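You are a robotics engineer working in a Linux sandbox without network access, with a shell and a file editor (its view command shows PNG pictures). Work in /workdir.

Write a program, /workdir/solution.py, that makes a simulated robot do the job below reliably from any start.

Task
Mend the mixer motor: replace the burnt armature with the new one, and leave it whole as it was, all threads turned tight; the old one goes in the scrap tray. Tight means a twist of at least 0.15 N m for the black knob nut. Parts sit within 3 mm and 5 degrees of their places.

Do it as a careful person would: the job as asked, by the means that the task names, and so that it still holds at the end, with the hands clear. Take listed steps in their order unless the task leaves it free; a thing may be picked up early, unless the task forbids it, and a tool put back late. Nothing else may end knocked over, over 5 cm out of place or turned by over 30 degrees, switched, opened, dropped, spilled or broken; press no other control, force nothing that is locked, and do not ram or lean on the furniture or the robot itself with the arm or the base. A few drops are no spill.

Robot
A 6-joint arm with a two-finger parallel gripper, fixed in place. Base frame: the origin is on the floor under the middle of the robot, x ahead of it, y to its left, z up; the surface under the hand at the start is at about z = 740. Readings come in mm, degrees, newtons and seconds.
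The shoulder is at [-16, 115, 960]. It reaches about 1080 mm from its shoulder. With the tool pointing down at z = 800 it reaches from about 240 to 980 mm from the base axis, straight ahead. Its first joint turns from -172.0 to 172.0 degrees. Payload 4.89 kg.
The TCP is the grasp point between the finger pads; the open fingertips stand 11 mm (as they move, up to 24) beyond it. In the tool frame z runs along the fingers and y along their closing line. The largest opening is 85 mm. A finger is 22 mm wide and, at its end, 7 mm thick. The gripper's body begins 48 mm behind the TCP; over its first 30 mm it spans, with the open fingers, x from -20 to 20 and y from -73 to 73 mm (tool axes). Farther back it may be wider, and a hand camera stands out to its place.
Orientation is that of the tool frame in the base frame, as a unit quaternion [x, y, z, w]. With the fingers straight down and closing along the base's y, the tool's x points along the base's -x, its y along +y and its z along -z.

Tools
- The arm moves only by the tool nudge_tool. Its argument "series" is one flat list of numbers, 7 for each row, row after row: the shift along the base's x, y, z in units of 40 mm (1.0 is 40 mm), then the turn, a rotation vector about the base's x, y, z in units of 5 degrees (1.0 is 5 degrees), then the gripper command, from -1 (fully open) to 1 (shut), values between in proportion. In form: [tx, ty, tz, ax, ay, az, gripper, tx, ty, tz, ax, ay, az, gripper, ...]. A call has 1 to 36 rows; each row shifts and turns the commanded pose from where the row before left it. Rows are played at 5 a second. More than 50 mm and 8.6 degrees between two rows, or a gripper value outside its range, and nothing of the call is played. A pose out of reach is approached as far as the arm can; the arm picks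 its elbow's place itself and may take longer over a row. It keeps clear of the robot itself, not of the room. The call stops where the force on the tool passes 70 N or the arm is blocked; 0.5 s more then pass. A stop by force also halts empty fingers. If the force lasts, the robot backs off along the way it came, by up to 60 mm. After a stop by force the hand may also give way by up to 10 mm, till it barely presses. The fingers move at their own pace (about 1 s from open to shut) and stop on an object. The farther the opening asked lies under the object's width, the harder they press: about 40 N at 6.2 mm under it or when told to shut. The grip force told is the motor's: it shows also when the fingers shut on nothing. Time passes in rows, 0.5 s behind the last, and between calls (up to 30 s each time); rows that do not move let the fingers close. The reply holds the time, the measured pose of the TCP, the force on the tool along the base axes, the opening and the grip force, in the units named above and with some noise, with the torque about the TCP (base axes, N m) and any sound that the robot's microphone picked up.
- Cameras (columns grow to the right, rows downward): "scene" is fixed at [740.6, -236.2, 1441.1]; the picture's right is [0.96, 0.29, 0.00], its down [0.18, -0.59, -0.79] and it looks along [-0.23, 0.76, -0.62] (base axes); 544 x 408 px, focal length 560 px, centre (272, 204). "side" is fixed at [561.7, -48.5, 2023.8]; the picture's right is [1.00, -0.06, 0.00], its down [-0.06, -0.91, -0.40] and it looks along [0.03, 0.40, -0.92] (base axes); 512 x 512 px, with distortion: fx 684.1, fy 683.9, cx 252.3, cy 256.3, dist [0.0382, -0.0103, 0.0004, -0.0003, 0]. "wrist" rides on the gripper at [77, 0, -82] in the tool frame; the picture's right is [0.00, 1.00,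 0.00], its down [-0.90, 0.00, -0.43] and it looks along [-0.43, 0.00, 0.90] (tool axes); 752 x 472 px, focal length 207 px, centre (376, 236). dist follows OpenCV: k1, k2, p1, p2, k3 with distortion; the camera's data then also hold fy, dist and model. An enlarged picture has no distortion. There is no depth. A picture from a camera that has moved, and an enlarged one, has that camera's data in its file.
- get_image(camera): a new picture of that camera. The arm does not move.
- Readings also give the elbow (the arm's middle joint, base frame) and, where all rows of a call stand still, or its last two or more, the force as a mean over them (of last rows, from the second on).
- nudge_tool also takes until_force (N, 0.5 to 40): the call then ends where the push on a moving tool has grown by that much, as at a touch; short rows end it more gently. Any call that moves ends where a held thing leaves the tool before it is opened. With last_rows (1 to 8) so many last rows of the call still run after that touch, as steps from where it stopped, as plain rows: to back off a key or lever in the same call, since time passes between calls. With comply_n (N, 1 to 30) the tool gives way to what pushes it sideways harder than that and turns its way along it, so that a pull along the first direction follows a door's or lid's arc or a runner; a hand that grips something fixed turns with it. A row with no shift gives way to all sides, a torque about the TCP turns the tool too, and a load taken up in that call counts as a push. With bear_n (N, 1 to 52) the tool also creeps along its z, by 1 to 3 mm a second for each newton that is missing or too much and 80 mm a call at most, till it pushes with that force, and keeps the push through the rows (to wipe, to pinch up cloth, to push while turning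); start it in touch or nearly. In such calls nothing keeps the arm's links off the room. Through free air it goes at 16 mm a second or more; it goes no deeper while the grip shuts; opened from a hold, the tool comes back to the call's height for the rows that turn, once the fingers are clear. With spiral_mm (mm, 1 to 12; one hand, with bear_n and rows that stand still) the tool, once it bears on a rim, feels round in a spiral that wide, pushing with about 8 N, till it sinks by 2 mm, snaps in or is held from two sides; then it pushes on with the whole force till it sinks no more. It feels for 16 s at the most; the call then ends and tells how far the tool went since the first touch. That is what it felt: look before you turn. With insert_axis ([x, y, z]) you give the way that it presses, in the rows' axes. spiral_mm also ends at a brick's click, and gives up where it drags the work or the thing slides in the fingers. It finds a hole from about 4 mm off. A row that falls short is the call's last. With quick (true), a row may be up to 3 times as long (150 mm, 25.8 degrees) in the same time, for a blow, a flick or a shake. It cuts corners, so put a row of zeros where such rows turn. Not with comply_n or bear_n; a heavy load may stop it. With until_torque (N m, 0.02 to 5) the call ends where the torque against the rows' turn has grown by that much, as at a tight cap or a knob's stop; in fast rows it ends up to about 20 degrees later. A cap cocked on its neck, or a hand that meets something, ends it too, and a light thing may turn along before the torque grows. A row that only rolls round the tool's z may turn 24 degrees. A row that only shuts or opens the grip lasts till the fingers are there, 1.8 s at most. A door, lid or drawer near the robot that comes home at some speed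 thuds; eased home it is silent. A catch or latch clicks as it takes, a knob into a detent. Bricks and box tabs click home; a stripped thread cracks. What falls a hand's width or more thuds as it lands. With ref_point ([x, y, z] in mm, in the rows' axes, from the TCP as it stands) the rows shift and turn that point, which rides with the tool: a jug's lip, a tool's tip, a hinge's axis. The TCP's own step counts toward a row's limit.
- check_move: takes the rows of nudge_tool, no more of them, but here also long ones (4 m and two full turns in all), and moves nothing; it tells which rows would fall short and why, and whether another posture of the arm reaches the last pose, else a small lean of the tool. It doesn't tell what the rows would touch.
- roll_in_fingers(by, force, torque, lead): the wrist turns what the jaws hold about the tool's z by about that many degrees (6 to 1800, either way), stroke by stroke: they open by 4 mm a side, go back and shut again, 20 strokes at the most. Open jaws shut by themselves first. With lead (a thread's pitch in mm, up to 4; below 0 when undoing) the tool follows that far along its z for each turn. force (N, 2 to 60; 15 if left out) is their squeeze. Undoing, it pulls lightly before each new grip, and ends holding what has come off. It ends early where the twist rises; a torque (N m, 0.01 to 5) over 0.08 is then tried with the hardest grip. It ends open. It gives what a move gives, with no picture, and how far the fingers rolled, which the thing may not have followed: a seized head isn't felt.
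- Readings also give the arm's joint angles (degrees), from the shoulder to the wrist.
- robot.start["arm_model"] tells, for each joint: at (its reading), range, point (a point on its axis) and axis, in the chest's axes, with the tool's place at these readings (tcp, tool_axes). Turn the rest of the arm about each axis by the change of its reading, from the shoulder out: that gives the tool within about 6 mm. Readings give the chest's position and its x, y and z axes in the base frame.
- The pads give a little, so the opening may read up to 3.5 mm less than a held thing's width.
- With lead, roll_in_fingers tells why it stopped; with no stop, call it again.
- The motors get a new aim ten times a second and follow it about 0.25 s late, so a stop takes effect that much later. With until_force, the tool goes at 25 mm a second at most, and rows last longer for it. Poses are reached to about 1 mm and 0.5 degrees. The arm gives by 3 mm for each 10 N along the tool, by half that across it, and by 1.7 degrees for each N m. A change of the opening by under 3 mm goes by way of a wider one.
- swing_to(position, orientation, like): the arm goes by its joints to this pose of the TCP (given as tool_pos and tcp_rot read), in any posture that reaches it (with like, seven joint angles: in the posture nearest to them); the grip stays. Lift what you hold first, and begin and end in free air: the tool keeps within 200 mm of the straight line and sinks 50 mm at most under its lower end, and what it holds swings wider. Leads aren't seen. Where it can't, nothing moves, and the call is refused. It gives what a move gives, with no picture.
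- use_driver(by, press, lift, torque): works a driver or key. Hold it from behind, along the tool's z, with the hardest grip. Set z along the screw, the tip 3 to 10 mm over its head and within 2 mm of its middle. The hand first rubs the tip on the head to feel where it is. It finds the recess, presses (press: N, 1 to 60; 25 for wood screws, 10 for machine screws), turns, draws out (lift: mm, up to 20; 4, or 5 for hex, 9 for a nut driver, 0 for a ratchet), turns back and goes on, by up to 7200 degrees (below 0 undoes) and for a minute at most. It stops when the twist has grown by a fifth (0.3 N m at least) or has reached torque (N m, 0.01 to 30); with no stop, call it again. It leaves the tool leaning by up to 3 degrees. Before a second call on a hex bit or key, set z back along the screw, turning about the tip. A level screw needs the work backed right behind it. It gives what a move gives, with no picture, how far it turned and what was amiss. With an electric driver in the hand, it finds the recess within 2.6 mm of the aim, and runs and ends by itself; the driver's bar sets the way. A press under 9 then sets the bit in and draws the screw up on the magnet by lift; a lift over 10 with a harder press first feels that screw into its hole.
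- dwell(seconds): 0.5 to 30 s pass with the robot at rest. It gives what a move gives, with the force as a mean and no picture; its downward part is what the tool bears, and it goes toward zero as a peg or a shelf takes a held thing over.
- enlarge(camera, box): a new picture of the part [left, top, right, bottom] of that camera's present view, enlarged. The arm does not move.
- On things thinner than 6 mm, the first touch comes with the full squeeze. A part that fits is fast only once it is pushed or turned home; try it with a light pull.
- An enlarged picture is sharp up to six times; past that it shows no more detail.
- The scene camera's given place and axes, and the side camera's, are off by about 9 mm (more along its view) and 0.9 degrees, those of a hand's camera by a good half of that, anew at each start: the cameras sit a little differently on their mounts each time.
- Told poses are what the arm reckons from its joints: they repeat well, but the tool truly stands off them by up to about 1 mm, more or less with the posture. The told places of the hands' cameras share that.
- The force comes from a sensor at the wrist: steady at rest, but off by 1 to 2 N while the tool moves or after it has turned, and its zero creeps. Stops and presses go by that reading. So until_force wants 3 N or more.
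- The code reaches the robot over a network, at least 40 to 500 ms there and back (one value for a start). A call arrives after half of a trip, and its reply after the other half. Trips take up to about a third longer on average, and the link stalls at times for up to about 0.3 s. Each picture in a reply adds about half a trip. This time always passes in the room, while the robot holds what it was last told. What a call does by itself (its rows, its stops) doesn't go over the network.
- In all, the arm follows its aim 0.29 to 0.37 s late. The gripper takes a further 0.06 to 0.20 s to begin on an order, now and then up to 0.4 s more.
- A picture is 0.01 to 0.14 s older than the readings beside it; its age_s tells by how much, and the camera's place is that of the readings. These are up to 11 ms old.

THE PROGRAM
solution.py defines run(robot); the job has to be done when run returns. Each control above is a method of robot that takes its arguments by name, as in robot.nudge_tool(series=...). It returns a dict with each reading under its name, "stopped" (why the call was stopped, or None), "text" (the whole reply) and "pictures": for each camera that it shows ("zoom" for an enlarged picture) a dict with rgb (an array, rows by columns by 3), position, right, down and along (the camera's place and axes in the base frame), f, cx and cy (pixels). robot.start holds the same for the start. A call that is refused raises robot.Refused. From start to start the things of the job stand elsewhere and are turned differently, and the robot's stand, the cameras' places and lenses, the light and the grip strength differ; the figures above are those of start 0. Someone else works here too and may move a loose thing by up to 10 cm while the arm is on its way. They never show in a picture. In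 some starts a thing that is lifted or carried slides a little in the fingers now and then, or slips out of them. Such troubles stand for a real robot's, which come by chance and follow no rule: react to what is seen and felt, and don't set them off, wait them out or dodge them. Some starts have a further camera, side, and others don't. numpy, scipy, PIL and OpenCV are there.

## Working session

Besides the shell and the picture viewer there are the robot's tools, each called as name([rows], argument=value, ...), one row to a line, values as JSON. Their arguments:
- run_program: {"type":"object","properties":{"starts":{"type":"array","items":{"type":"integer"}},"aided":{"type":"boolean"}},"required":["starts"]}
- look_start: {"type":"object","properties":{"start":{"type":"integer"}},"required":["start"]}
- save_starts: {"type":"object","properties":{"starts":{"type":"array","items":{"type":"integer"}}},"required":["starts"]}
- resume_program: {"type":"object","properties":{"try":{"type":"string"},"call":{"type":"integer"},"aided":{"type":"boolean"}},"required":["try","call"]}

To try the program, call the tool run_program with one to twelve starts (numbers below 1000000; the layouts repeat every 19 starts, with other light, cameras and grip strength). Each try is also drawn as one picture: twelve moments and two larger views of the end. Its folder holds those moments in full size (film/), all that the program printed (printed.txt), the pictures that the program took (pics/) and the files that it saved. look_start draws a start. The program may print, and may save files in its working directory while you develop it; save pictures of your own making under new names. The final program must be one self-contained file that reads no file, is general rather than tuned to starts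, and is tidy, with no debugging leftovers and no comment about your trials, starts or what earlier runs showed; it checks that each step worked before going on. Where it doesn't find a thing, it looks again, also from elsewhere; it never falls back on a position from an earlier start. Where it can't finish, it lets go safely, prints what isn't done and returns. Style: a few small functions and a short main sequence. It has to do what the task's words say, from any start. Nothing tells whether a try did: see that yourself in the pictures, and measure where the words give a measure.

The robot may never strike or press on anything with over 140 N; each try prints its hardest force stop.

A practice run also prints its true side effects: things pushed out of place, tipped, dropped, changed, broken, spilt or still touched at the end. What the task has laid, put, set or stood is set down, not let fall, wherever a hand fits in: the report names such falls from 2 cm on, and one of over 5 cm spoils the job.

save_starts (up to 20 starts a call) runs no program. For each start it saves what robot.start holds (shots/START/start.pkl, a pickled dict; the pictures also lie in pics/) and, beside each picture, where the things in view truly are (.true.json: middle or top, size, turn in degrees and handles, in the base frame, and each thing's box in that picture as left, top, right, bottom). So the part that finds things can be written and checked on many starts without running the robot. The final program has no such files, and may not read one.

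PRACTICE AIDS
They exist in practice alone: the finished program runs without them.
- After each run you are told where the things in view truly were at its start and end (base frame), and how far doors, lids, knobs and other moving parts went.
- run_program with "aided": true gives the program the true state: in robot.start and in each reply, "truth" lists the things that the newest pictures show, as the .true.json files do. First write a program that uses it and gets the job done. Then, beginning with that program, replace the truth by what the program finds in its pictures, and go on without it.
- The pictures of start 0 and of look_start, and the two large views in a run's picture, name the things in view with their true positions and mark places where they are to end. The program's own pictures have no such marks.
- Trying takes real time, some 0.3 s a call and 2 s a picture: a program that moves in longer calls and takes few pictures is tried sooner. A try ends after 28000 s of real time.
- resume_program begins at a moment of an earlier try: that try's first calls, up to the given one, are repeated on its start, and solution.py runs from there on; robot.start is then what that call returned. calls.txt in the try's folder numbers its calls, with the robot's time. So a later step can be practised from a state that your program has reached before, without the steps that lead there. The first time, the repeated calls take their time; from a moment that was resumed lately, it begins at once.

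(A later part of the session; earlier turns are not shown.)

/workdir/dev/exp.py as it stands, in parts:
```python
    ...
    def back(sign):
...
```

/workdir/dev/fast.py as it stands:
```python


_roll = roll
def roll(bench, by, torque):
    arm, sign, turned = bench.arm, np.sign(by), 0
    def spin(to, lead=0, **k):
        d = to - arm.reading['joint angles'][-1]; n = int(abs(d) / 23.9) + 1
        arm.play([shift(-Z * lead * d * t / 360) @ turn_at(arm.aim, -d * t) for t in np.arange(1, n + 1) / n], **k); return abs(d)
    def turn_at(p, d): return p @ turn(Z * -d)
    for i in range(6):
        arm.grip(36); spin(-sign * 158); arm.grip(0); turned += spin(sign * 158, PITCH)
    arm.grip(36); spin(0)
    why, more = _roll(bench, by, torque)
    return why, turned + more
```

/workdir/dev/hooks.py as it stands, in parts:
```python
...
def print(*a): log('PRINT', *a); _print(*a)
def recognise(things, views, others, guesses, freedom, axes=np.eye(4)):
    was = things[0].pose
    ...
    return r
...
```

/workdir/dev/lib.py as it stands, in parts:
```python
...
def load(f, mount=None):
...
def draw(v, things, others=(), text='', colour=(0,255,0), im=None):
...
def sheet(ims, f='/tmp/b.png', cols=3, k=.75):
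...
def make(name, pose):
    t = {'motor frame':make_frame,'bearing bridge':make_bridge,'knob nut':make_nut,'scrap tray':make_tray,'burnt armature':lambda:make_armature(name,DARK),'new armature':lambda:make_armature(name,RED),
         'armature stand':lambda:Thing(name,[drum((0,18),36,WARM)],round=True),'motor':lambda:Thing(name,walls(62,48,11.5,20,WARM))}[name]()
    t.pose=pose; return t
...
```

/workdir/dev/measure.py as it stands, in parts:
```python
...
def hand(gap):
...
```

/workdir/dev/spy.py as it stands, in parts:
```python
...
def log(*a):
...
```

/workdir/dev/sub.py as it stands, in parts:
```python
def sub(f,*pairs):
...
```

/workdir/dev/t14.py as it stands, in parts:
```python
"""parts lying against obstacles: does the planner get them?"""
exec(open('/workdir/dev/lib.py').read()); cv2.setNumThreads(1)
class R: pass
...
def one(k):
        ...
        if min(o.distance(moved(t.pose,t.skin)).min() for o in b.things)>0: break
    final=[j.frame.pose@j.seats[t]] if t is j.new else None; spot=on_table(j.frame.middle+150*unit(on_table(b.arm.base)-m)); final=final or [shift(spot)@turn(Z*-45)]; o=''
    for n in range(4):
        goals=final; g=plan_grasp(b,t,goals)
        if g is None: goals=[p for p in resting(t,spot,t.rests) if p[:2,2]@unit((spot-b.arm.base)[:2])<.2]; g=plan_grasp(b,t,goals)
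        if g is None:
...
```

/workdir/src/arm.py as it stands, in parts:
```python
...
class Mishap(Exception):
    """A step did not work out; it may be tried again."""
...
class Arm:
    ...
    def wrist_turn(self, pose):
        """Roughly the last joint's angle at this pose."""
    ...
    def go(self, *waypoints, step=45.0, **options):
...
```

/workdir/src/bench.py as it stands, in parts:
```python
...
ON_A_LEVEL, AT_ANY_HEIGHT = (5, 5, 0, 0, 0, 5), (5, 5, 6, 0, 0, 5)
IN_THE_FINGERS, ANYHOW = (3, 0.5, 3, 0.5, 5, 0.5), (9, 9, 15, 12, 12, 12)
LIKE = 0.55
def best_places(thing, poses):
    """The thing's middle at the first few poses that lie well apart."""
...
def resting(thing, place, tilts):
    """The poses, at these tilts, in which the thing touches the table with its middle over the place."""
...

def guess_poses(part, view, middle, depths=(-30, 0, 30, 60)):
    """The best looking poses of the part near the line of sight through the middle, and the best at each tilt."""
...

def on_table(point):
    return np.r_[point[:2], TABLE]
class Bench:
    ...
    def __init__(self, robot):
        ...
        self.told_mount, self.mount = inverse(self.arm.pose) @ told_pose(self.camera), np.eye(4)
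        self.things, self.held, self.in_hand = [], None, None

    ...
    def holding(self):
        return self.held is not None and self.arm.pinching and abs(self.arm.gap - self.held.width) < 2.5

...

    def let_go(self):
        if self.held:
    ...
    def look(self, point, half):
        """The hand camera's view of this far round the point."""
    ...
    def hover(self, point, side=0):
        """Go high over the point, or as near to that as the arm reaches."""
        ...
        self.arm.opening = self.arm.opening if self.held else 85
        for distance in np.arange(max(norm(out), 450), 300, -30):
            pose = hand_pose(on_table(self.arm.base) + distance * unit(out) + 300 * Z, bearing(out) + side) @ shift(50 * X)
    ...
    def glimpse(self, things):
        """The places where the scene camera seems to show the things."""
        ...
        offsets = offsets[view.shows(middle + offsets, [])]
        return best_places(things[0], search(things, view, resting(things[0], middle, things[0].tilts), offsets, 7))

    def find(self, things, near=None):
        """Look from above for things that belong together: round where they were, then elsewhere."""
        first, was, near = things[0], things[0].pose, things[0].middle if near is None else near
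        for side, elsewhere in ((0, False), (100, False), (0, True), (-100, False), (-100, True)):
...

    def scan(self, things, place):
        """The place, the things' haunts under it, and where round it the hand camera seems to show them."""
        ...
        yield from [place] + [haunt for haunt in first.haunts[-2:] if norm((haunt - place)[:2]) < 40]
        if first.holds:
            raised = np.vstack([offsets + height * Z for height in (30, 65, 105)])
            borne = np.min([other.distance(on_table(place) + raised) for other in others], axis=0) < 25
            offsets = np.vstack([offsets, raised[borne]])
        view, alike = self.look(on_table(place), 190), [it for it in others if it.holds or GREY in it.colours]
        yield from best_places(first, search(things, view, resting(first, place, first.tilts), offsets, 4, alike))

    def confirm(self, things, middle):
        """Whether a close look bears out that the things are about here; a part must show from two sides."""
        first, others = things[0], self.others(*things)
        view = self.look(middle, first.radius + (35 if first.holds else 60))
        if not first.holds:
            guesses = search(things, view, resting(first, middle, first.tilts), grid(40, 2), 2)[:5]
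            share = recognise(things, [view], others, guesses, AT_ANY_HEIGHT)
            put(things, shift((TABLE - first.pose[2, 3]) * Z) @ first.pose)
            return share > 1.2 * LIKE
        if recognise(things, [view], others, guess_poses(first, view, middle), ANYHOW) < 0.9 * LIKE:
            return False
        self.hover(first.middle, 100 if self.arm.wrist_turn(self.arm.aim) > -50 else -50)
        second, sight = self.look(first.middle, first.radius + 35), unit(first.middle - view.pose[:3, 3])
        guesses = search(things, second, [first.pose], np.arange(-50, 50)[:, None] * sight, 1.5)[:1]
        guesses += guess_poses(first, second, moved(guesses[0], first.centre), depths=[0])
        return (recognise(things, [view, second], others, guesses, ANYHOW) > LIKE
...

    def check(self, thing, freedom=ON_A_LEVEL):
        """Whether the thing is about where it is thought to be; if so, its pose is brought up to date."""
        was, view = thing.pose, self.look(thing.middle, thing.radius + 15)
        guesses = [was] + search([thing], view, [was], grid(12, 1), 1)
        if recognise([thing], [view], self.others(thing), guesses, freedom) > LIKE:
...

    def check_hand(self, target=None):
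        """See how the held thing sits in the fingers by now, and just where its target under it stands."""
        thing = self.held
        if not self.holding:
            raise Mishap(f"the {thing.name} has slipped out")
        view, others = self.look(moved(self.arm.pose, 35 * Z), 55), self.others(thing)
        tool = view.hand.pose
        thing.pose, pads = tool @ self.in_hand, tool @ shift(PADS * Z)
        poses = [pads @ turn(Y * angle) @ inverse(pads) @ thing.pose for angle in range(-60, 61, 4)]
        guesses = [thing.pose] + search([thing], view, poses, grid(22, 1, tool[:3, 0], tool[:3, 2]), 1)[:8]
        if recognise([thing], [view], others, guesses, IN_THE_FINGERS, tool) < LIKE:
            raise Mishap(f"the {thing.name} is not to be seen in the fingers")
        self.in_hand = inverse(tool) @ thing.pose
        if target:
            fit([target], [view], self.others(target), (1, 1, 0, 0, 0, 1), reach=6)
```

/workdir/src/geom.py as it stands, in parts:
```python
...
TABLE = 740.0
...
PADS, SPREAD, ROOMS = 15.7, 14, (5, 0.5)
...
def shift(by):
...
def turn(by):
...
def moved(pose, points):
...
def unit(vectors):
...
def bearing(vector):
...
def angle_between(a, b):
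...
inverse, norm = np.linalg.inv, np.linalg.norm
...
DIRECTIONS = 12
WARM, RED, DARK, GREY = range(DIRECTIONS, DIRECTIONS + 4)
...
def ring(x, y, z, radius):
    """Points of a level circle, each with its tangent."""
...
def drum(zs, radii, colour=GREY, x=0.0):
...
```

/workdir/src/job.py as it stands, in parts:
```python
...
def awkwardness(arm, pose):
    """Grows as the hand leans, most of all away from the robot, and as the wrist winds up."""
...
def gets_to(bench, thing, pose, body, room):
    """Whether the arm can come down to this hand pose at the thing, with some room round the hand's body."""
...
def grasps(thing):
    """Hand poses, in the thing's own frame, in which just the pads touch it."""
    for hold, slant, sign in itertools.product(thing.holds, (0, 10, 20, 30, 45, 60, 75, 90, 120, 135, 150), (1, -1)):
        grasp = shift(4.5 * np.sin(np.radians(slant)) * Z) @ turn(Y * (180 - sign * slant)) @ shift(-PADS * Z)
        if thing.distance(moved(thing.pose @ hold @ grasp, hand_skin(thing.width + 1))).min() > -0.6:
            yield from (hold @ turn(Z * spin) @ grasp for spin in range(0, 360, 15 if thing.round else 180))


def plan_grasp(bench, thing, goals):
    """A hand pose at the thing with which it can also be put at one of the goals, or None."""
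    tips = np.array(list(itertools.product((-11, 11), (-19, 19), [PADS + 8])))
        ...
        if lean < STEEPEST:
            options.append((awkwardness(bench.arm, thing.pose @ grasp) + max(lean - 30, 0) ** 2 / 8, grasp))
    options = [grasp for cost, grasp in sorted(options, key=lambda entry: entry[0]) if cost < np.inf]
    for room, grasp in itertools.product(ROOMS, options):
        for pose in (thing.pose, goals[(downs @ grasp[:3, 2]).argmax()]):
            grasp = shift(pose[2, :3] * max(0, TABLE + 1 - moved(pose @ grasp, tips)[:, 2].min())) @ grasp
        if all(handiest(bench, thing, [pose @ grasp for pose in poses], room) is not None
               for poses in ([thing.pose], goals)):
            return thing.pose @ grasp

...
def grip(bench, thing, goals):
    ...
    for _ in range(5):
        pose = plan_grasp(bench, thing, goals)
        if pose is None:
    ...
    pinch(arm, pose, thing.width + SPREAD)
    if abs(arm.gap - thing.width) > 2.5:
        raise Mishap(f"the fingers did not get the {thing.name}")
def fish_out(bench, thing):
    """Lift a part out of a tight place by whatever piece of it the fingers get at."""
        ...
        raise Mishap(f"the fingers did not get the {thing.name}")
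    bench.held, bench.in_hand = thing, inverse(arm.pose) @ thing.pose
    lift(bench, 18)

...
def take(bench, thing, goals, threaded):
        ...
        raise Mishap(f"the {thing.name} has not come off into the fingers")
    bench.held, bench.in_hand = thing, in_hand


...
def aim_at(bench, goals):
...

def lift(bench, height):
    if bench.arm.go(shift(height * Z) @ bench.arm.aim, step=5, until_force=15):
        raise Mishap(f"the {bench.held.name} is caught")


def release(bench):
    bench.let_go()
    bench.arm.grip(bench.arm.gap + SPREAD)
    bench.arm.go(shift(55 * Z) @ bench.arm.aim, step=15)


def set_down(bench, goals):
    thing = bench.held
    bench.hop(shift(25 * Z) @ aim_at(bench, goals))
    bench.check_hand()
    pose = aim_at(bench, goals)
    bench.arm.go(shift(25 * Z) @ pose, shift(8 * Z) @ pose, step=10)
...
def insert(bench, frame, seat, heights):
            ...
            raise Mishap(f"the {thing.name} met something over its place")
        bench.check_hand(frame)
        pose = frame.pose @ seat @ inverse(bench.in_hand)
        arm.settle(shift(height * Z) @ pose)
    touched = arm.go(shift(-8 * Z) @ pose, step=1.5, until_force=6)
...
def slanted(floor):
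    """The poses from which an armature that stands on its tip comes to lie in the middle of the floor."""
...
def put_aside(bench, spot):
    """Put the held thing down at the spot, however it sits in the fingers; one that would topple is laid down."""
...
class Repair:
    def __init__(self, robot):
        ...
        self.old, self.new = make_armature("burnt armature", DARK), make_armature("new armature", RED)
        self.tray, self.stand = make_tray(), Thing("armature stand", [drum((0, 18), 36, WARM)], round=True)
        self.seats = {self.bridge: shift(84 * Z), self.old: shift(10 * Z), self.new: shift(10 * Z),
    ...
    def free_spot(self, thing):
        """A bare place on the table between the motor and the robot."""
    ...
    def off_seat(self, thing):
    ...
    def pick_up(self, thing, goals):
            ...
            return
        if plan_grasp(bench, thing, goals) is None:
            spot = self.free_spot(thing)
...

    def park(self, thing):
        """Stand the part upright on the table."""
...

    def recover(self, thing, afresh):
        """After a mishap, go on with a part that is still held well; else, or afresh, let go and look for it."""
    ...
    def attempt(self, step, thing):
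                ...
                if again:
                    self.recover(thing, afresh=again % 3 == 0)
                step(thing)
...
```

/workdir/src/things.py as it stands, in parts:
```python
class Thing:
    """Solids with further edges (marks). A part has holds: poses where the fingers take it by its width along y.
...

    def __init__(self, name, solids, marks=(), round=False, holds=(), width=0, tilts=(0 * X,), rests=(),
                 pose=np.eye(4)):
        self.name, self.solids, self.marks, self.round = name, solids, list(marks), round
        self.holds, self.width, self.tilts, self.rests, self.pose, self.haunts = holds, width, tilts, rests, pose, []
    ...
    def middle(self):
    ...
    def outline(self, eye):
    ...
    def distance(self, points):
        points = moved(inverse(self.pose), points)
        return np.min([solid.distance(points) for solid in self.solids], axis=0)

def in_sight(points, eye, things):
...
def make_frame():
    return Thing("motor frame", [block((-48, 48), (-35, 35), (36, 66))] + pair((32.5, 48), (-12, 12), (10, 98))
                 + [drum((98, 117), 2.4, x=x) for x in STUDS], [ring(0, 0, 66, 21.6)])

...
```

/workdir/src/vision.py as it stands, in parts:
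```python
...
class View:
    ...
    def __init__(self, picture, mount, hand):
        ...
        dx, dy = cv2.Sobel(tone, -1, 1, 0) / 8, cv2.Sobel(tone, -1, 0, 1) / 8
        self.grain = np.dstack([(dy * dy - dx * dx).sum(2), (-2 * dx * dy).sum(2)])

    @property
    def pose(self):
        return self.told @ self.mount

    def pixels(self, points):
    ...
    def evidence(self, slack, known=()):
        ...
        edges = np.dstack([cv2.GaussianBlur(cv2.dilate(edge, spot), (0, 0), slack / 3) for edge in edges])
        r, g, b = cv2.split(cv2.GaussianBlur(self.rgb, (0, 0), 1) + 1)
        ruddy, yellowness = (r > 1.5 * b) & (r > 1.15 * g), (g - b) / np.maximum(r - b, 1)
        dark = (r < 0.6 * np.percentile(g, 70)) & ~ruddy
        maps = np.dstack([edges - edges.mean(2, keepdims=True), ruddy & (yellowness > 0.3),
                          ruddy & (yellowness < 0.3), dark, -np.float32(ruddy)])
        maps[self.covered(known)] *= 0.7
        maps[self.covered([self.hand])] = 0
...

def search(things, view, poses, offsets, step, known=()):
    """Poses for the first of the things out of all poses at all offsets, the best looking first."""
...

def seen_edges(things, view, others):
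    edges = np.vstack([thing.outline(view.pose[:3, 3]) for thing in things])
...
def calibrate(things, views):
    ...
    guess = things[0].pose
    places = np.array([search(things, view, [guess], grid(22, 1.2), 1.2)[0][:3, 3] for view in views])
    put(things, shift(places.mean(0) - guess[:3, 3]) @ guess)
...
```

View /tmp/b.png

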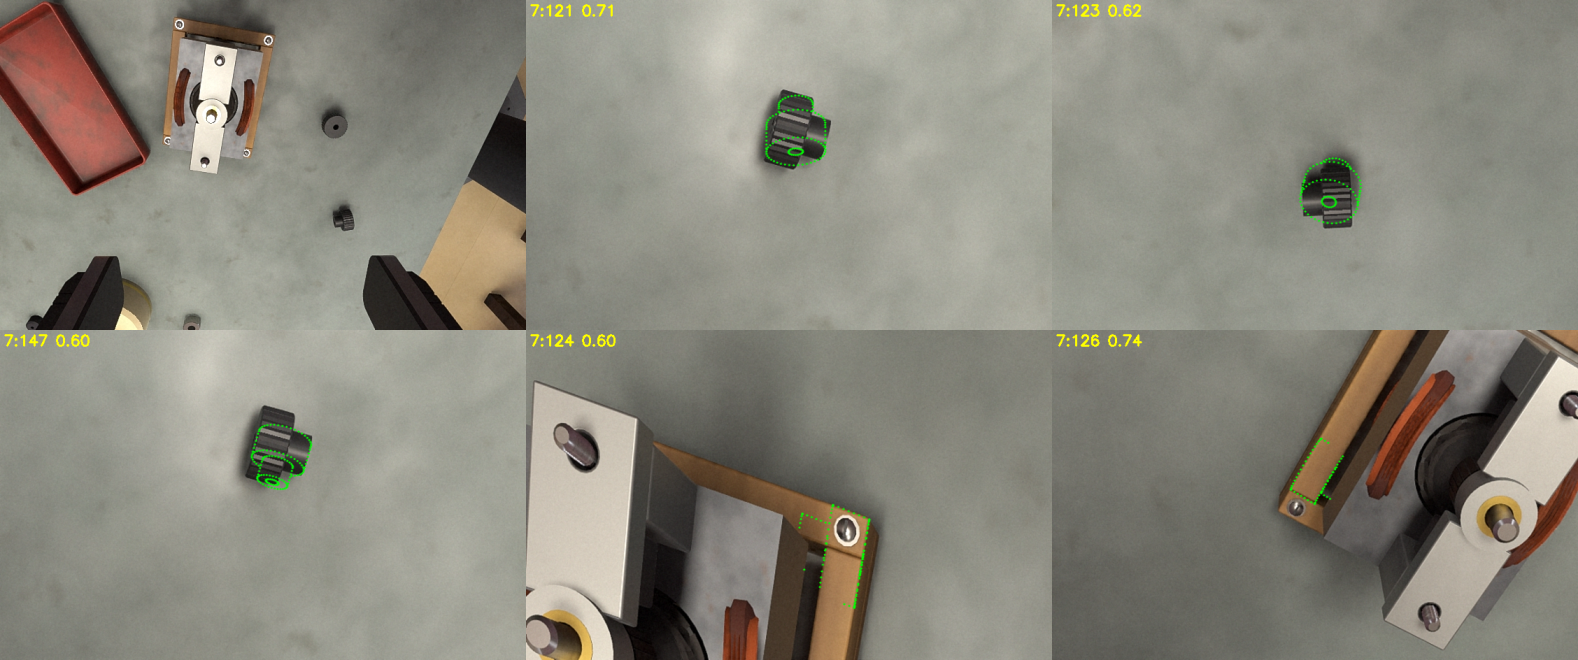

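```bash
cd /workdir && cat > /tmp/e8.py <<'EOF'
exec(open('/workdir/dev/sub.py').read())
sub('src/things.py',
("rests=(),\n                 pose=np.eye(4)):","rests=(),\n                 bore=0, pose=np.eye(4)):"),
("self.name, self.solids, self.marks, self.round = name, solids, list(marks), round","self.name, self.solids, self.marks, self.round, self.bore = name, solids, list(marks), round, bore"),
("        return np.min([solid.distance(points) for solid in self.solids], axis=0)","""        return np.maximum(np.min([solid.distance(points) for solid in self.solids], axis=0),
                          self.bore - norm(points[:, :2], axis=1))

    def can_lie(self, pose, others, give):
        \"\"\"Whether, at this pose, it is borne by the table or the others without being inside them.\"\"\"
        skin, core = moved(pose, self.skin), moved(pose, self.skin - give * unit(self.skin - self.centre))
        return clearance(skin, others).min() < 2 * give and np.mean(clearance(core, others) < 0) < 0.08


def clearance(points, things):
    return np.min([points[:, 2] - TABLE] + [thing.distance(points) for thing in things], axis=0)"""),
("[ring(0, 0, 66, 21.6)])","[ring(0, 0, 66, 21.6)], bore=21.6)"))
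sub('src/vision.py',
("""(-2 * dx * dy).sum(2)])
""","""(-2 * dx * dy).sum(2)])
        r, g, b = cv2.split(cv2.GaussianBlur(self.rgb, (0, 0), 1) + 1)
        ruddy, yellowness = (r > 1.5 * b) & (r > 1.15 * g), (g - b) / np.maximum(r - b, 1)
        dark = (r < 0.6 * np.percentile(g, 70)) & ~ruddy
        self.hues = np.dstack([ruddy & (yellowness > 0.3), ruddy & (yellowness < 0.3), dark, -np.float32(ruddy)])
"""),
(("        r, g, b = cv2.split(cv2.GaussianBlur(self.rgb, (0, 0), 1) + 1)\n        ruddy, yellowness = (r > 1.5 * b) & (r > 1.15 * g), (g - b) / np.maximum(r - b, 1)\n        dark = (r < 0.6 * np.percentile(g, 70)) & ~ruddy\n        maps","        maps[self.covered(known)]"),
"        maps = np.dstack([edges - edges.mean(2, keepdims=True), self.hues])\n"),
(("def search(","def seen_edges("),'''def rate(things, view, maps, pose, offsets):
    """How well the things suit the view's evidence when the first of them has this pose, at each of the offsets."""
    move = pose @ inverse(things[0].pose)
    eye = moved(inverse(move), view.pose[:3, 3])
    edges = np.vstack([thing.outline(eye) for thing in things])
    skin = np.vstack([np.c_[moved(thing.pose, thing.skin), thing.colours] for thing in things])
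    edges, skin = (points[in_sight(points[:, :3], eye, things)]
                   for points in (edges[::len(edges) // 700 + 1], skin[::len(skin) // 200 + 1]))
    edges = np.c_[moved(move, edges[:, :3]), edges[:, 3:] @ move[:3, :3].T]
    lengths, colours = np.cumsum(view.shares(edges)), skin[:, 3].astype(int)
    edges = edges[np.searchsorted(lengths, np.linspace(0, lengths[-1], 120))]
    directions = np.round(bearing(view.tangents(edges).T) * DIRECTIONS / 180).astype(int) % DIRECTIONS
    by_edges = view.read(maps, edges[:, :3], directions, offsets).mean(1)
    by_colours = view.read(maps, moved(move, skin[:, :3]), colours, offsets) @ (1 / (np.bincount(colours) + 5))[colours]
    return (by_edges + 0.3 * by_colours) * np.sqrt(lengths[-1])


def search(things, views, poses, offsets, step, known=()):
    """Poses for the first of the things out of all poses at all offsets, the best looking first."""
    evidence = [(view, view.evidence(max(2, step * view.scale(poses[0][:3, 3])), known)) for view in views]
    found, nearness = [], np.interp(norm(offsets[:, :2], axis=1), [60, 200], [1, 0.8])
    for pose in poses:
        rating = nearness * sum(rate(things, view, maps, pose, offsets) for view, maps in evidence)
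        for _ in range(3):
            best = rating.argmax()
            found.append((rating[best], shift(offsets[best]) @ pose))
            rating[norm(offsets - offsets[best], axis=1) < 3 * step] = -1
    return [pose for _, pose in sorted(found, key=lambda entry: -entry[0])]


'''),
("search(things, view, [guess]","search(things, [view], [guess]"),
('def recognise(','''def colour_match(thing, view, others):
    """The share of the thing's coloured skin in view that has its colour in the picture."""
    skin = moved(thing.pose, thing.skin)
    seen = view.shows(skin, [thing, *others]) & (thing.colours != GREY)
    hits = view.read(view.hues, skin[seen], thing.colours[seen] - WARM, np.zeros((1, 3))).sum()
    return (hits + 3) / (seen.sum() + 3)


def recognise('''))
sub('src/bench.py',
(("def guess_poses(","def on_table("),'''def guess_poses(part, views, middle, others):
    """The best looking ways, and the best at each tilt, in which the part can lie in line with the middle."""
    sight, step = middle - views[0].pose[:3, 3], 1.5 + part.radius / 40
    slope, heights = sight / sight[2], np.arange(0, 130, 2.5 * step)
    poses = [shift(slope * [1, 1, 0] * (moved(pose, part.centre) - middle)[2]) @ pose
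             for pose in resting(part, middle, part.tilts)]
    borne = clearance(middle + np.outer(TABLE + heights - middle[2], slope), others) < 0.7 * part.radius
    offsets = np.vstack([grid(12 + 0.3 * part.radius, step) + height * slope for height in heights[borne]])
    found = [pose for pose in search([part], views, poses, offsets, step) if part.can_lie(pose, others, 5)]
    return found[:8] + list({tuple(pose[2, :3].round(2)): pose for pose in reversed(found)}.values())


'''),
("search(things, view, resting(things[0]","search(things, [view], resting(things[0]"),
(("        if first.holds:\n            raised","    def check("),'''        if first.holds:
            raised = np.vstack([offsets + height * Z for height in (30, 65, 105)])
            offsets = np.vstack([offsets, raised[clearance(on_table(place) + raised, others) < 25]])
        view, alike = self.look(on_table(place), 190), [it for it in others if it.holds or GREY in it.colours]
        poses = search(things, [view], resting(first, place, first.tilts), offsets, 4, alike)
        yield from best_places(first, [pose for pose in poses if not first.holds or first.can_lie(pose, others, 9)])

    def confirm(self, things, middle):
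        """Whether a close look bears out that the things are about here; a part must show from two sides."""
        first, others = things[0], self.others(*things)
        views = [self.look(middle, first.radius + (35 if first.holds else 60))]
        if not first.holds:
            guesses = search(things, views, resting(first, middle, first.tilts), grid(40, 2), 2)[:5]
            share = recognise(things, views, others, guesses, AT_ANY_HEIGHT)
            put(things, shift((TABLE - first.pose[2, 3]) * Z) @ first.pose)
            return share > 1.2 * LIKE
        if not make_out(first, views, middle, others):
            return False
        self.hover(first.middle, 100 if self.arm.wrist_turn(self.arm.aim) > -50 else -50)
        return make_out(first, views + [self.look(first.middle, first.radius + 35)], first.middle, others)

'''),
("def on_table(",'''def make_out(part, views, middle, others):
    """Whether the views show the part, lying anyhow, in line with the middle."""
    guesses = guess_poses(part, views, middle, others)
    return (guesses and recognise([part], views, others, guesses, ANYHOW, views[0].pose) > LIKE
            and part.can_lie(part.pose, others, 3) and min(colour_match(part, view, others) for view in views) > 0.5)


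def on_table('''),
("(9, 9, 15, 12, 12, 12)","(9, 9, 3, 12, 12, 12)"),
("search([thing], view, [was]","search([thing], [view], [was]"),
("search([thing], view, poses","search([thing], [view], poses"))
sub('src/job.py',('[drum((0, 18), 36, WARM)], round=True)','[drum((0, 18), 36, WARM)], round=True, bore=5)'))
sub('dev/lib.py',("Thing(name,[drum((0,18),36,WARM)],round=True)","Thing(name,[drum((0,18),36,WARM)],round=True,bore=5)"))
EOF
python /tmp/e8.py; ./build.sh dev/spy.py dev/hooks.py dev/fast.py
cat > dev/t15.py <<'EOF'
"""replay the confirmations of parts"""
exec(open('/workdir/dev/lib.py').read()); cv2.setNumThreads(1); import re
cases=[]; keys=set()
for run in sorted(glob.glob('/workdir/runs/0*')):
    r=run.split('/')[-1]
    if r[:3]<sys.argv[1]: continue
    ns=[]
    for l in open(run+'/log.txt'):
        if m:=re.match(r'\s+SEE (\d+) ',l): ns.append(int(m[1]))
        elif m:=re.match(r'\s+CONFIRM (\w+) \[(.*?)\]',l):
            ns=ns[-2:] if len(ns)>1 and ns[-1]-ns[-2]==2 else ns[-1:]
            if ns:
                s=pickle.load(open(f'{run}/s{ns[0]:03d}.pkl','rb')); mid=np.array(m[2].split(),float); key=(r,s['things'][0][0],*np.round(mid/15),len(ns))
                if make(*s['things'][0]).holds and key not in keys: keys.add(key); cases.append((r,ns,mid,m[1]))
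            ns=[]
        elif 'PRINT' in l or 'STEP' in l: ns=[]
def one(c):
    r,ns,mid,old=c; t0=time.time(); v,th,ot,s=seen(r,ns[0]); views=[v]; t=th[0]; o=''; bad=False
    tr=[q for q in v.truth or [] if t.name in q['name'] and all(norm(x.middle-q['centre'])>8 for x in ot if x.name==t.name)]
    sight=unit(mid-v.pose[:3,3]); tr=[q for q in tr if norm(np.cross(q['centre']-mid,sight))<14+.3*t.radius]
    for n in ns:
        if n!=ns[0]: views.append(seen(r,n)[0]); mid=t.middle
        ok=bool(make_out(t,views,mid,ot)); o+=' | %d l%.2f c%.2f lie%d'%(ok,min(likeness([t],w,ot)[0] for w in views),min(colour_match(t,w,ot) for w in views),t.can_lie(t.pose,ot,3))
        if tr: e=norm(t.middle-tr[0]['centre']); dt=angle_between(Z,t.pose[:3,2])-tr[0]['tilt']; o+=' e%.1f dt%.0f'%(e,dt)
        if not ok: break
    bad=ok!=bool(tr) or ok and len(ns)>1 and (e>2.5 or abs(dt)>7)
    return bool(tr),bad,f"{'**' if bad else '  '}{r[1:3]}/{r[9:]}:{ns} {t.name[:5]} {'T%d'%tr[0]['tilt'] if tr else '--'}{o} {time.time()-t0:.0f}s"
from multiprocessing import Pool
with Pool(2) as p: out=p.map(one,cases,1)
for tr,bad,l in out:
    if tr or bad or ' | 1' in l: print(l)
print(len(out))
EOF
export OMP_NUM_THREADS=1 OPENBLAS_NUM_THREADS=1; time python dev/t15.py 016
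```

```text
1187 solution.py
**16/1:[144, 146] burnt T90 | 0 l0.84 c0.38 lie1 e1.0 dt-0 7s
  16/1:[160, 162] new a T89 | 1 l0.86 c0.66 lie1 e1.4 dt0 | 1 l0.79 c0.64 lie1 e1.1 dt0 22s
  16/16:[154, 156] burnt T90 | 1 l0.86 c0.65 lie1 e2.9 dt1 | 1 l0.84 c0.60 lie1 e0.7 dt-1 19s
  16/24:[155, 157] burnt T90 | 1 l0.86 c0.62 lie1 e1.2 dt-1 | 1 l0.86 c0.59 lie1 e0.9 dt-1 20s
  16/24:[172, 174] new a T90 | 1 l0.72 c0.60 lie1 e1.4 dt1 | 1 l0.84 c0.53 lie1 e0.7 dt0 20s
  16/24:[194] new a T66 | 1 l0.83 c0.66 lie1 e2.5 dt-0 8s
  16/24:[199, 201] new a T66 | 1 l0.87 c0.78 lie1 e1.3 dt-0 | 1 l0.80 c0.65 lie1 e0.6 dt-1 20s
**16/25:[104, 106] knob  T0 | 0 l0.95 c1.00 lie0 e7.2 dt3 2s
  16/25:[147, 149] burnt T90 | 1 l0.81 c0.75 lie1 e0.8 dt-1 | 1 l0.81 c0.75 lie1 e0.4 dt-0 21s
**17/0:[65, 67] knob  T0 | 0 l0.96 c0.73 lie0 e7.6 dt3 2s
**17/0:[142, 144] knob  T180 | 0 l0.92 c1.00 lie0 e4.4 dt-1 2s
  17/0:[209, 211] beari T0 | 1 l0.89 c1.00 lie1 e1.1 dt0 | 1 l0.88 c1.00 lie1 e0.9 dt0 15s
  17/0:[232, 234] burnt T79 | 1 l0.72 c0.79 lie1 e2.8 dt4 | 1 l0.55 c0.76 lie1 e1.2 dt1 24s
  17/0:[256, 258] burnt T90 | 1 l0.80 c0.53 lie1 e2.5 dt-1 | 1 l0.83 c0.53 lie1 e1.2 dt-0 21s
  17/0:[276, 278] new a T90 | 1 l0.89 c0.73 lie1 e1.9 dt0 | 1 l0.83 c0.65 lie1 e1.1 dt0 22s
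**17/0:[436, 438] knob  T0 | 0 l0.97 c0.76 lie0 e6.7 dt3 2s
  17/14:[63, 65] knob  -- | 1 l0.57 c0.57 lie1 | 0 l0.00 c1.00 lie1 8s
  17/18:[70, 72] knob  T90 | 1 l0.85 c0.96 lie1 e0.9 dt-1 | 1 l0.85 c0.85 lie1 e0.8 dt-1 6s
  17/18:[139, 141] knob  -- | 1 l0.86 c0.75 lie1 | 0 l0.48 c0.13 lie0 6s
**17/18:[142, 144] knob  -- | 1 l0.98 c1.00 lie1 | 1 l0.91 c0.54 lie1 6s
**17/18:[184, 186] beari T90 | 0 l0.81 c0.82 lie0 e2.6 dt1 5s
**17/18:[208, 210] beari T90 | 0 l0.61 c0.36 lie1 e4.5 dt-0 5s
**17/18:[223, 225] beari T90 | 0 l0.75 c0.43 lie1 e4.6 dt-0 5s
  17/18:[240, 242] beari T90 | 1 l0.82 c0.82 lie1 e0.9 dt-0 | 1 l0.79 c0.75 lie1 e1.3 dt0 15s
**17/18:[268, 270] beari T90 | 0 l0.87 c0.51 lie0 e2.3 dt6 5s
**17/18:[292, 294] beari T90 | 0 l0.51 c0.59 lie1 e10.8 dt0 5s
**17/18:[322, 324] beari T90 | 0 l0.69 c0.46 lie1 e5.8 dt-0 5s
  17/18:[365, 367] burnt T90 | 1 l0.84 c0.98 lie1 e1.8 dt0 | 1 l0.82 c0.90 lie1 e1.1 dt0 19s
  17/18:[389, 391] burnt T90 | 1 l0.80 c0.68 lie1 e2.4 dt-0 | 1 l0.57 c0.51 lie1 e1.6 dt-2 19s
  17/2:[126, 128] beari T0 | 1 l0.93 c1.00 lie1 e1.9 dt1 | 1 l0.93 c1.00 lie1 e1.3 dt0 16s
  17/2:[144, 146] burnt T12 | 1 l0.88 c0.95 lie1 e1.0 dt0 | 1 l0.88 c0.90 lie1 e1.0 dt0 23s
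**17/2:[169, 171] burnt T90 | 0 l0.78 c0.85 lie0 e8.0 dt2 8s
**17/2:[192, 194] new a T87 | 0 l0.60 c0.50 lie1 e8.5 dt2 7s
  17/2:[212, 214] new a T90 | 1 l0.87 c0.58 lie1 e1.2 dt-0 | 1 l0.86 c0.52 lie1 e1.5 dt-0 18s
  17/2:[257, 259] beari T0 | 1 l0.89 c1.00 lie1 e2.9 dt7 | 1 l0.86 c1.00 lie1 e1.7 dt1 13s
  17/2:[373, 375] knob  T90 | 1 l0.95 c1.00 lie1 e0.6 dt0 | 1 l0.89 c0.96 lie1 e0.1 dt0 6s
**17/7:[121, 123] knob  T90 | 0 l0.84 c0.83 lie0 e8.7 dt-7 2s
  17/7:[202, 204] knob  -- | 1 l0.85 c0.71 lie1 | 0 l0.00 c0.26 lie1 4s
  17/7:[296, 298] knob  -- | 1 l0.84 c0.90 lie1 | 0 l0.16 c0.74 lie0 5s
  17/9:[66, 68] knob  T180 | 1 l0.93 c0.97 lie1 e0.3 dt-2 | 1 l0.86 c0.95 lie1 e0.4 dt-0 6s
  17/9:[89, 91] knob  T90 | 1 l0.87 c0.92 lie1 e0.9 dt0 | 1 l0.80 c0.79 lie1 e0.8 dt-1 6s
  17/9:[158, 160] knob  T0 | 1 l0.97 c0.68 lie1 e2.2 dt2 | 1 l0.97 c0.73 lie1 e1.0 dt3 8s
  17/9:[249, 251] burnt T90 | 1 l0.58 c0.64 lie1 e4.8 dt0 | 1 l0.77 c0.61 lie1 e0.8 dt0 19s
104
real	5m51.854s
user	11m13.275s
sys	0m3.448s
```

```bash
cd /workdir && cat > /tmp/e9.py <<'EOF'
exec(open('/workdir/dev/sub.py').read())
sub('src/vision.py',(("def colour_match(","def recognise("),'''def off_colour(thing, view, others):
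    """The share of the thing's skin in view that lacks its colour in the picture."""
    skin = moved(thing.pose, thing.skin)
    hues = view.read(view.hues, skin, thing.colours - WARM, np.zeros((1, 3)))[0]
    seen = view.shows(skin, [thing, *others])
    return np.sum(seen & (hues == 0) & (thing.colours != GREY)) / (seen.sum() + 1)


'''))
sub('src/bench.py',(("def make_out(","def on_table("),'''def make_out(part, views, middle, others):
    """Whether the views show the part, lying anyhow, in line with the middle. One view leaves its depth unsure."""
    guesses = guess_poses(part, views, middle, others)
    least, give = (LIKE, 3) if len(views) > 1 else (0.8 * LIKE, 9)
    return (guesses and recognise([part], views, others, guesses, ANYHOW, views[0].pose) > least
            and part.can_lie(part.pose, others, give) and all(off_colour(part, view, others) < 0.45 for view in views))


'''),
(("        first, was, near =","    def scan("),'''        first, was = things[0], things[0].pose
        for place, side in self.outlooks(things, first.middle if near is None else near):
            self.hover(place, side)
            if any(self.confirm(things, spot) for spot in self.scan(things, place)):
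                self.things += [thing for thing in things if thing not in self.things]
                put(things, first.pose @ turn(180 * Z * (first.pose[:3, 0] @ was[:3, 0] < 0)))
                return
        put(things, was)
        raise Mishap(f"the {first.name} is not to be seen")

    def outlooks(self, things, near):
        """Places to look round, each with the side to look from."""
        out = unit((near - self.arm.base) * [1, 1, 0])
        yield from ((near, 0), (near, 100))
        yield from ((on_table(near + 250 * moved(turn(Z * angle), out)), 0) for angle in (150, -150, 90, -90))
        yield near, -100
        yield from ((place, 0) for place in self.glimpse(things))

'''),
("np.arange(max(norm(out), 450), 300, -30)","np.arange(np.clip(norm(out), 450, 900), 300, -30)"),
("    def let_go(self):",'''    def hold(self, thing, in_hand):
        self.held, self.in_hand, self.troubled = thing, in_hand, False

    def let_go(self):'''),
("self.things, self.held, self.in_hand = [], None, None","self.things, self.held, self.in_hand, self.troubled = [], None, None, False"),
(('    def check_hand(',None),'''    def check_hand(self, target=None):
        """Whether the held thing shows; if so, how it sits and where its target stands are brought up to date."""
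        thing = self.held
        if not self.holding:
            raise Mishap(f"the {thing.name} has slipped out")
        view, others = self.look(moved(self.arm.pose, 35 * Z), 55), self.others(thing)
        tool = view.hand.pose
        thing.pose, pads = tool @ self.in_hand, tool @ shift(PADS * Z)
        poses = [pads @ turn(Y * angle) @ inverse(pads) @ thing.pose for angle in range(-60, 61, 4)]
        guesses = [thing.pose] + search([thing], [view], poses, grid(22, 1, tool[:3, 0], tool[:3, 2]), 1)[:8]
        if recognise([thing], [view], others, guesses, IN_THE_FINGERS, tool) < LIKE:
            return False
        self.in_hand = inverse(tool) @ thing.pose
        if target:
            fit([target], [view], self.others(target), (1, 1, 0, 0, 0, 1), reach=6)
        return True
'''),
("self.held.width) < 2.5","self.held.width) < 3.5"))
sub('src/job.py',
("""        if thing.distance(moved(thing.pose @ hold @ grasp, hand_skin(thing.width + 1))).min() > -0.6:
""","""        if min(thing.distance(moved(thing.pose @ hold @ grasp, hand.skin)).min(),
               hand.distance(moved(inverse(hold @ grasp), thing.skin)).min()) > -0.6:
"""),
("    for hold, slant, sign in","    hand = make_hand(np.eye(4), thing.width + 4)\n    for hold, slant, sign in"),
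("def plan_grasp(bench, thing, goals):\n    \"\"\"A hand pose at the thing with","def plan_grasp(bench, thing, start, goals):\n    \"\"\"A hand pose at the thing, lying at the start, with"),
("awkwardness(bench.arm, thing.pose @ grasp)","awkwardness(bench.arm, start @ grasp)"),
("for pose in (thing.pose, goals[","for pose in (start, goals["),
("""room) is not None
               for poses in ([thing.pose], goals)):
            return thing.pose @ grasp""","""room) is not None for poses in ([start], goals)):
            return start @ grasp"""),
("pose = plan_grasp(bench, thing, goals)","pose = plan_grasp(bench, thing, thing.pose, goals)"),
("thing.width) > 2.5","thing.width) > 3.5"),
("""    bench.held, bench.in_hand = thing, inverse(arm.pose) @ thing.pose
""","""    bench.hold(thing, inverse(arm.pose) @ thing.pose)
"""),
("    bench.held, bench.in_hand = thing, in_hand\n","    bench.hold(thing, in_hand)\n"),
(("def lift(","def release("),""),
("def set_down(",'''def lift(bench, height):
    """Lift what has just been gripped; what is caught or too heavy for a part is put back."""
    start = bench.arm.aim
    if bench.arm.go(shift(height * Z) @ start, step=5, until_force=13):
        bench.arm.go(start, step=5, until_force=20)
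        release(bench)
        raise Mishap("what the fingers had would not come up")


def set_down('''),
("""        bench.check_hand(frame)
        pose = frame.pose @ seat @ inverse(bench.in_hand)
""","""        seen = bench.check_hand(frame)
        pose = frame.pose @ seat @ inverse(bench.in_hand)
        if not seen or not gets_to(bench, thing, pose, hand_skin(thing.width), -1):
            raise Mishap(f"the {thing.name} does not sit well in the fingers")
"""),
("""    bench.check_hand()
    pose = aim_at(bench, slanted(floor))""","""    bench.check_hand()
    pose = aim_at(bench, slanted(floor))"""),
(("        if plan_grasp(bench, thing, goals) is None:","    def park("),'''        if plan_grasp(bench, thing, thing.pose, goals) is None:
            self.shift_grip(thing, goals)
        self.take_out(thing, goals)

    def shift_grip(self, thing, goals):
        """Get the part to a bare spot, if possible turned so that a new grip takes it on to one of the goals."""
        bench, spot = self.bench, self.free_spot(thing)
        rests = resting(thing, spot, thing.rests)
        for choice in ([rest for rest in rests[::2] if plan_grasp(bench, thing, rest, goals) is not None], rests):
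            if choice and plan_grasp(bench, thing, thing.pose, choice) is not None:
                self.take_out(thing, choice)
                return set_down(bench, choice)
        fish_out(bench, thing)
        put_aside(bench, spot)
        bench.find([thing])

    def take_out(self, thing, goals):
        mounted = self.off_seat(thing) < 8
        take(self.bench, thing, goals, mounted and thing in self.nuts)
        lift(self.bench, 45 if mounted and thing not in self.nuts else 18)

'''),
("""        if plan_grasp(bench, thing, thing.pose, goals) is None:
            self.shift_grip(thing, goals)
""","""        for _ in range(3):
            if plan_grasp(bench, thing, thing.pose, goals) is None:
                self.shift_grip(thing, goals)
"""),
(("    def recover(","        bench.let_go()\n        if arm.pinching"),'''    def recover(self, thing):
        """After a mishap, go on with a part that is held and has given no trouble so far; else let go and look."""
        bench, arm = self.bench, self.bench.arm
        if bench.holding:
            lift(bench, 20)
            if not bench.troubled:
                bench.troubled = True
                return
            put_aside(bench, self.free_spot(bench.held))
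'''),
("self.recover(thing, afresh=again % 3 == 0)","self.recover(thing)"))
sub('dev/t14.py',("g=plan_grasp(b,t,goals)\n        if g is None: goals=[p for p in resting(t,spot,t.rests) if p[:2,2]@unit((spot-b.arm.base)[:2])<.2]; g=plan_grasp(b,t,goals)",
"""g=plan_grasp(b,t,t.pose,goals)
        if g is None:
            rests=resting(t,spot,t.rests)
            for goals in ([p for p in rests[::2] if plan_grasp(b,t,p,final) is not None],rests):
                g=plan_grasp(b,t,t.pose,goals) if goals else None
                if g is not None: break"""),("[shift(spot)@turn(Z*-45)]","resting(t,spot,[0*X])"))
EOF
python /tmp/e9.py; ./build.sh dev/spy.py dev/hooks.py dev/fast.py; export OMP_NUM_THREADS=1 OPENBLAS_NUM_THREADS=1; time python dev/t14.py 90;  time python dev/t15.py 016 | grep "^\*\*\|knob\|^[0-9]\|--"
```

```text
1211 solution.py
knob  0 {'gg': 3, 'g': 4, 'P30/0': 3}
knob  58 {'P30/0': 4, 'g': 2, 'P30/1': 2, 'gg': 2}
knob  90 {'P30/0': 6, 'X': 1, 'g': 1, 'gg': 1, 'P30/1': 1}
knob  180 {'P30/0': 1, 'X': 2, 'gg': 7}
new a 90 {'P40/0': 2, 'P60/1': 1, 'gg': 2, 'g': 5}
beari 0 {'g': 7, 'P40/1': 1, 'P30/0': 1, 'P50/0': 1}
beari 71 {'gg': 10}
beari 90 {'P60/0': 1, 'gg': 8, 'P30/0': 1}
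beari 180 {'gg': 5, 'P50/0': 1, 'P40/0': 3, 'P30/0': 1}
9.72742509841919 [11, 12, 30]
real	2m57.261s
user	5m29.855s
sys	0m4.391s
multiprocessing.pool.RemoteTraceback: 
"""
Traceback (most recent call last):
  File "/workdir/dev/t15.py", line 23, in one
    ok=bool(make_out(t,views,mid,ot)); o+=' | %d l%.2f c%.2f lie%d'%(ok,min(likeness([t],w,ot)[0] for w in views),min(colour_match(t,w,ot) for w in views),t.can_lie(t.pose,ot,3))
                                                                                                                  ~~~^^^^^^^^^^^^^^^^^^^^^^^^^^^^^^^^^^^^^
  File "/workdir/dev/t15.py", line 23, in <genexpr>
    ok=bool(make_out(t,views,mid,ot)); o+=' | %d l%.2f c%.2f lie%d'%(ok,min(likeness([t],w,ot)[0] for w in views),min(colour_match(t,w,ot) for w in views),t.can_lie(t.pose,ot,3))
                                                                                                                      ^^^^^^^^^^^^
NameError: name 'colour_match' is not defined
"""

The above exception was the direct cause of the following exception:

Traceback (most recent call last):
  File "/workdir/dev/t15.py", line 29, in <module>
    with Pool(2) as p: out=p.map(one,cases,1)
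                           ~~~~~^^^^^^^^^^^^^
NameError: name 'colour_match' is not defined

real	3m5.725s
user	6m1.863s
sys	0m1.672s
```

```bash
cd /workdir && sed -i 's/min(colour_match/max(off_colour/' dev/t15.py; export OMP_NUM_THREADS=1 OPENBLAS_NUM_THREADS=1; time python dev/t15.py 016 | grep "^\*\*\|knob\|^[0-9]\|--"; python - <<'EOF'
exec(open('/workdir/dev/lib.py').read())
for t in (make_nut(),make_bridge(),make_armature('n',RED)): print(t.name,sorted({(round(angle_between(-Z if abs(g[2,1])<.5 else X,g[:3,2])),*moved(g,PADS*Z).round().astype(int).tolist()) for g in grasps(t)}))
EOF
```

```text
  16/25:[104, 106] knob  T0 | 1 l0.95 c0.00 lie0 e7.2 dt3 | 1 l0.90 c0.19 lie1 e0.7 dt0 6s
  17/0:[65, 67] knob  T0 | 1 l0.96 c0.28 lie0 e7.6 dt3 | 1 l0.93 c0.25 lie1 e0.6 dt1 5s
  17/0:[114, 116] knob  -- | 1 l0.88 c0.38 lie0 | 0 l0.95 c0.28 lie0 6s
  17/0:[138, 140] knob  -- | 1 l0.54 c0.10 lie0 | 0 l0.51 c0.66 lie1 7s
  17/0:[142, 144] knob  T180 | 1 l0.92 c0.00 lie0 e4.4 dt-1 | 1 l0.89 c0.00 lie1 e0.5 dt-1 6s
**17/0:[274] new a -- | 1 l0.60 c0.42 lie0 8s
  17/0:[436, 438] knob  T0 | 1 l0.97 c0.25 lie0 e6.7 dt3 | 1 l0.93 c0.30 lie1 e0.9 dt2 5s
  17/14:[63, 65] knob  -- | 1 l0.57 c0.44 lie1 | 0 l0.00 c0.00 lie1 7s
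  17/18:[67, 69] knob  -- | 1 l0.49 c0.00 lie1 | 0 l0.14 c0.39 lie0 5s
  17/18:[70, 72] knob  T90 | 1 l0.85 c0.04 lie1 e0.9 dt-1 | 1 l0.85 c0.15 lie1 e0.8 dt-1 5s
  17/18:[139, 141] knob  -- | 1 l0.86 c0.25 lie1 | 0 l0.48 c0.91 lie0 5s
  17/18:[142, 144] knob  -- | 1 l0.98 c0.00 lie1 | 0 l0.91 c0.49 lie1 5s
**17/2:[192, 194] new a T87 | 1 l0.60 c0.25 lie1 e8.5 dt2 | 0 l0.53 c0.25 lie0 e2.5 dt-11 17s
  17/2:[373, 375] knob  T90 | 1 l0.95 c0.00 lie1 e0.6 dt0 | 1 l0.89 c0.04 lie1 e0.1 dt0 5s
  17/7:[118, 120] knob  -- | 1 l0.96 c0.12 lie0 | 0 l0.63 c0.38 lie0 5s
**17/7:[121, 123] knob  T90 | 1 l0.84 c0.18 lie0 e8.7 dt-7 | 1 l0.61 c0.22 lie1 e5.0 dt-39 5s
  17/7:[198, 200] knob  -- | 1 l0.86 c0.02 lie0 | 0 l0.77 c0.08 lie0 5s
  17/7:[202, 204] knob  -- | 1 l0.85 c0.33 lie1 | 0 l0.00 c0.76 lie1 4s
  17/7:[253, 255] knob  -- | 1 l0.73 c0.43 lie0 | 0 l0.61 c0.75 lie0 6s
  17/7:[296, 298] knob  -- | 1 l0.84 c0.10 lie1 | 0 l0.16 c0.27 lie0 4s
  17/9:[66, 68] knob  T180 | 1 l0.93 c0.04 lie1 e0.3 dt-2 | 1 l0.86 c0.05 lie1 e0.4 dt-0 5s
  17/9:[89, 91] knob  T90 | 1 l0.87 c0.08 lie1 e0.9 dt0 | 1 l0.80 c0.21 lie1 e0.8 dt-1 5s
  17/9:[158, 160] knob  T0 | 1 l0.97 c0.33 lie1 e2.2 dt2 | 1 l0.97 c0.28 lie1 e1.0 dt3 7s
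104
knob nut [(0, 0, 0, 13), (10, 0, 0, 14), (20, 0, 0, 15), (30, 0, 0, 15), (45, 0, 0, 16), (60, 0, 0, 17), (75, 0, 0, 17), (90, 0, 0, 17), (90, 0, 0, 18), (120, 0, 0, 17), (135, 0, 0, 16), (150, 0, 0, 15)]
bearing bridge [(0, -27, -4, 12), (0, -27, 4, 12), (0, 0, 0, 18), (0, 27, -4, 12), (0, 27, 4, 12), (10, 0, 0, 19), (15, -27, -4, 12), (15, -27, 4, 12), (15, 27, -4, 12), (15, 27, 4, 12), (20, 0, 0, 20), (30, -27, -4, 12), (30, -27, 4, 12), (30, 0, 0, 20), (30, 27, -4, 12), (30, 27, 4, 12), (45, -27, -3, 12), (45, -27, 3, 12), (45, 0, 0, 21), (45, 27, -3, 12), (45, 27, 3, 12), (60, -27, -2, 12), (60, -27, 2, 12), (60, 0, 0, 22), (60, 27, -2, 12), (60, 27, 2, 12), (70, -27, -2, 12), (70, -27, 2, 12), (70, 27, -2, 12), (70, 27, 2, 12), (75, 0, 0, 22), (80, -27, -1, 12), (80, -27, 1, 12), (80, 27, -1, 12), (80, 27, 1, 12), (90, -27, 0, 12), (90, 0, 0, 22), (90, 27, 0, 12), (100, -27, -1, 12), (100, -27, 1, 12), (100, 27, -1, 12), (100, 27, 1, 12), (110, -27, -2, 12), (110, -27, 2, 12), (110, 27, -2, 12), (110, 27, 2, 12), (120, -27, -2, 12), (120, -27, 2, 12), (120, 0, 0, 22), (120, 27, -2, 12), (120, 27, 2, 12), (135, -27, -3, 12), (135, -27, 3, 12), (135, 0, 0, 21), (135, 27, -3, 12), (135, 27, 3, 12), (150, -27, -4, 12), (150, -27, 4, 12), (150, 0, 0, 20), (150, 27, -4, 12), (150, 27, 4, 12), (165, -27, -4, 12), (165, -27, 4, 12), (165, 27, -4, 12), (165, 27, 4, 12), (180, -27, -4, 12), (180, -27, 4, 12), (180, 27, -4, 12), (180, 27, 4, 12)]
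n [(0, 0, 0, 78), (10, 0, 0, 79), (20, 0, 0, 80), (30, 0, 0, 80), (45, 0, 0, 81), (60, 0, 0, 82), (75, 0, 0, 82), (90, 0, 0, 82), (120, 0, 0, 82)]
real	6m12.433s
user	12m3.290s
sys	0m3.688s
```

```bash
cd /workdir && cat > dev/t16.py <<'EOF'
"""t16.py run:n1,n2 ... : redo a two-view confirmation and draw it"""
exec(open('/workdir/dev/lib.py').read()); import re; ims=[]
for a in sys.argv[1:]:
    r,ns=a.split(':'); ns=list(map(int,ns.split(','))); txt=open(f'/workdir/runs/{r}/log.txt').read()
    mid=np.array(re.search(r'CONFIRM \w+ \[(.*?)\]',txt[txt.index(f'SEE {ns[0]} '):])[1].split(),float)
    v,th,ot,s=seen(r,ns[0]); t=th[0]; make_out(t,[v],mid,ot); ims.append(draw(v,th,ot,'%s %.2f %.0f'%(a,*likeness(th,v,ot))))
    w=seen(r,ns[1])[0]; ok=make_out(t,[v,w],t.middle,ot); print(a,ok,t.middle,angle_between(Z,t.pose[:3,2]))
    for u in (v,w): ims.append(draw(u,th,ot,'%.2f %.0f c%.2f'%(*likeness(th,u,ot),off_colour(t,u,ot))))
sheet(ims,k=.7)
EOF
python dev/t16.py 017_start2:192,194 017_start7:121,123 017_start18:142,144
```

```text
017_start2:192,194 False [701.19 401.45 763.3 ] 75.87081397802044
017_start7:121,123 True [364.59 380.42 748.52] 51.06296295308019
017_start18:142,144 False [465.17 395.61 769.72] 2.490887995987587
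```

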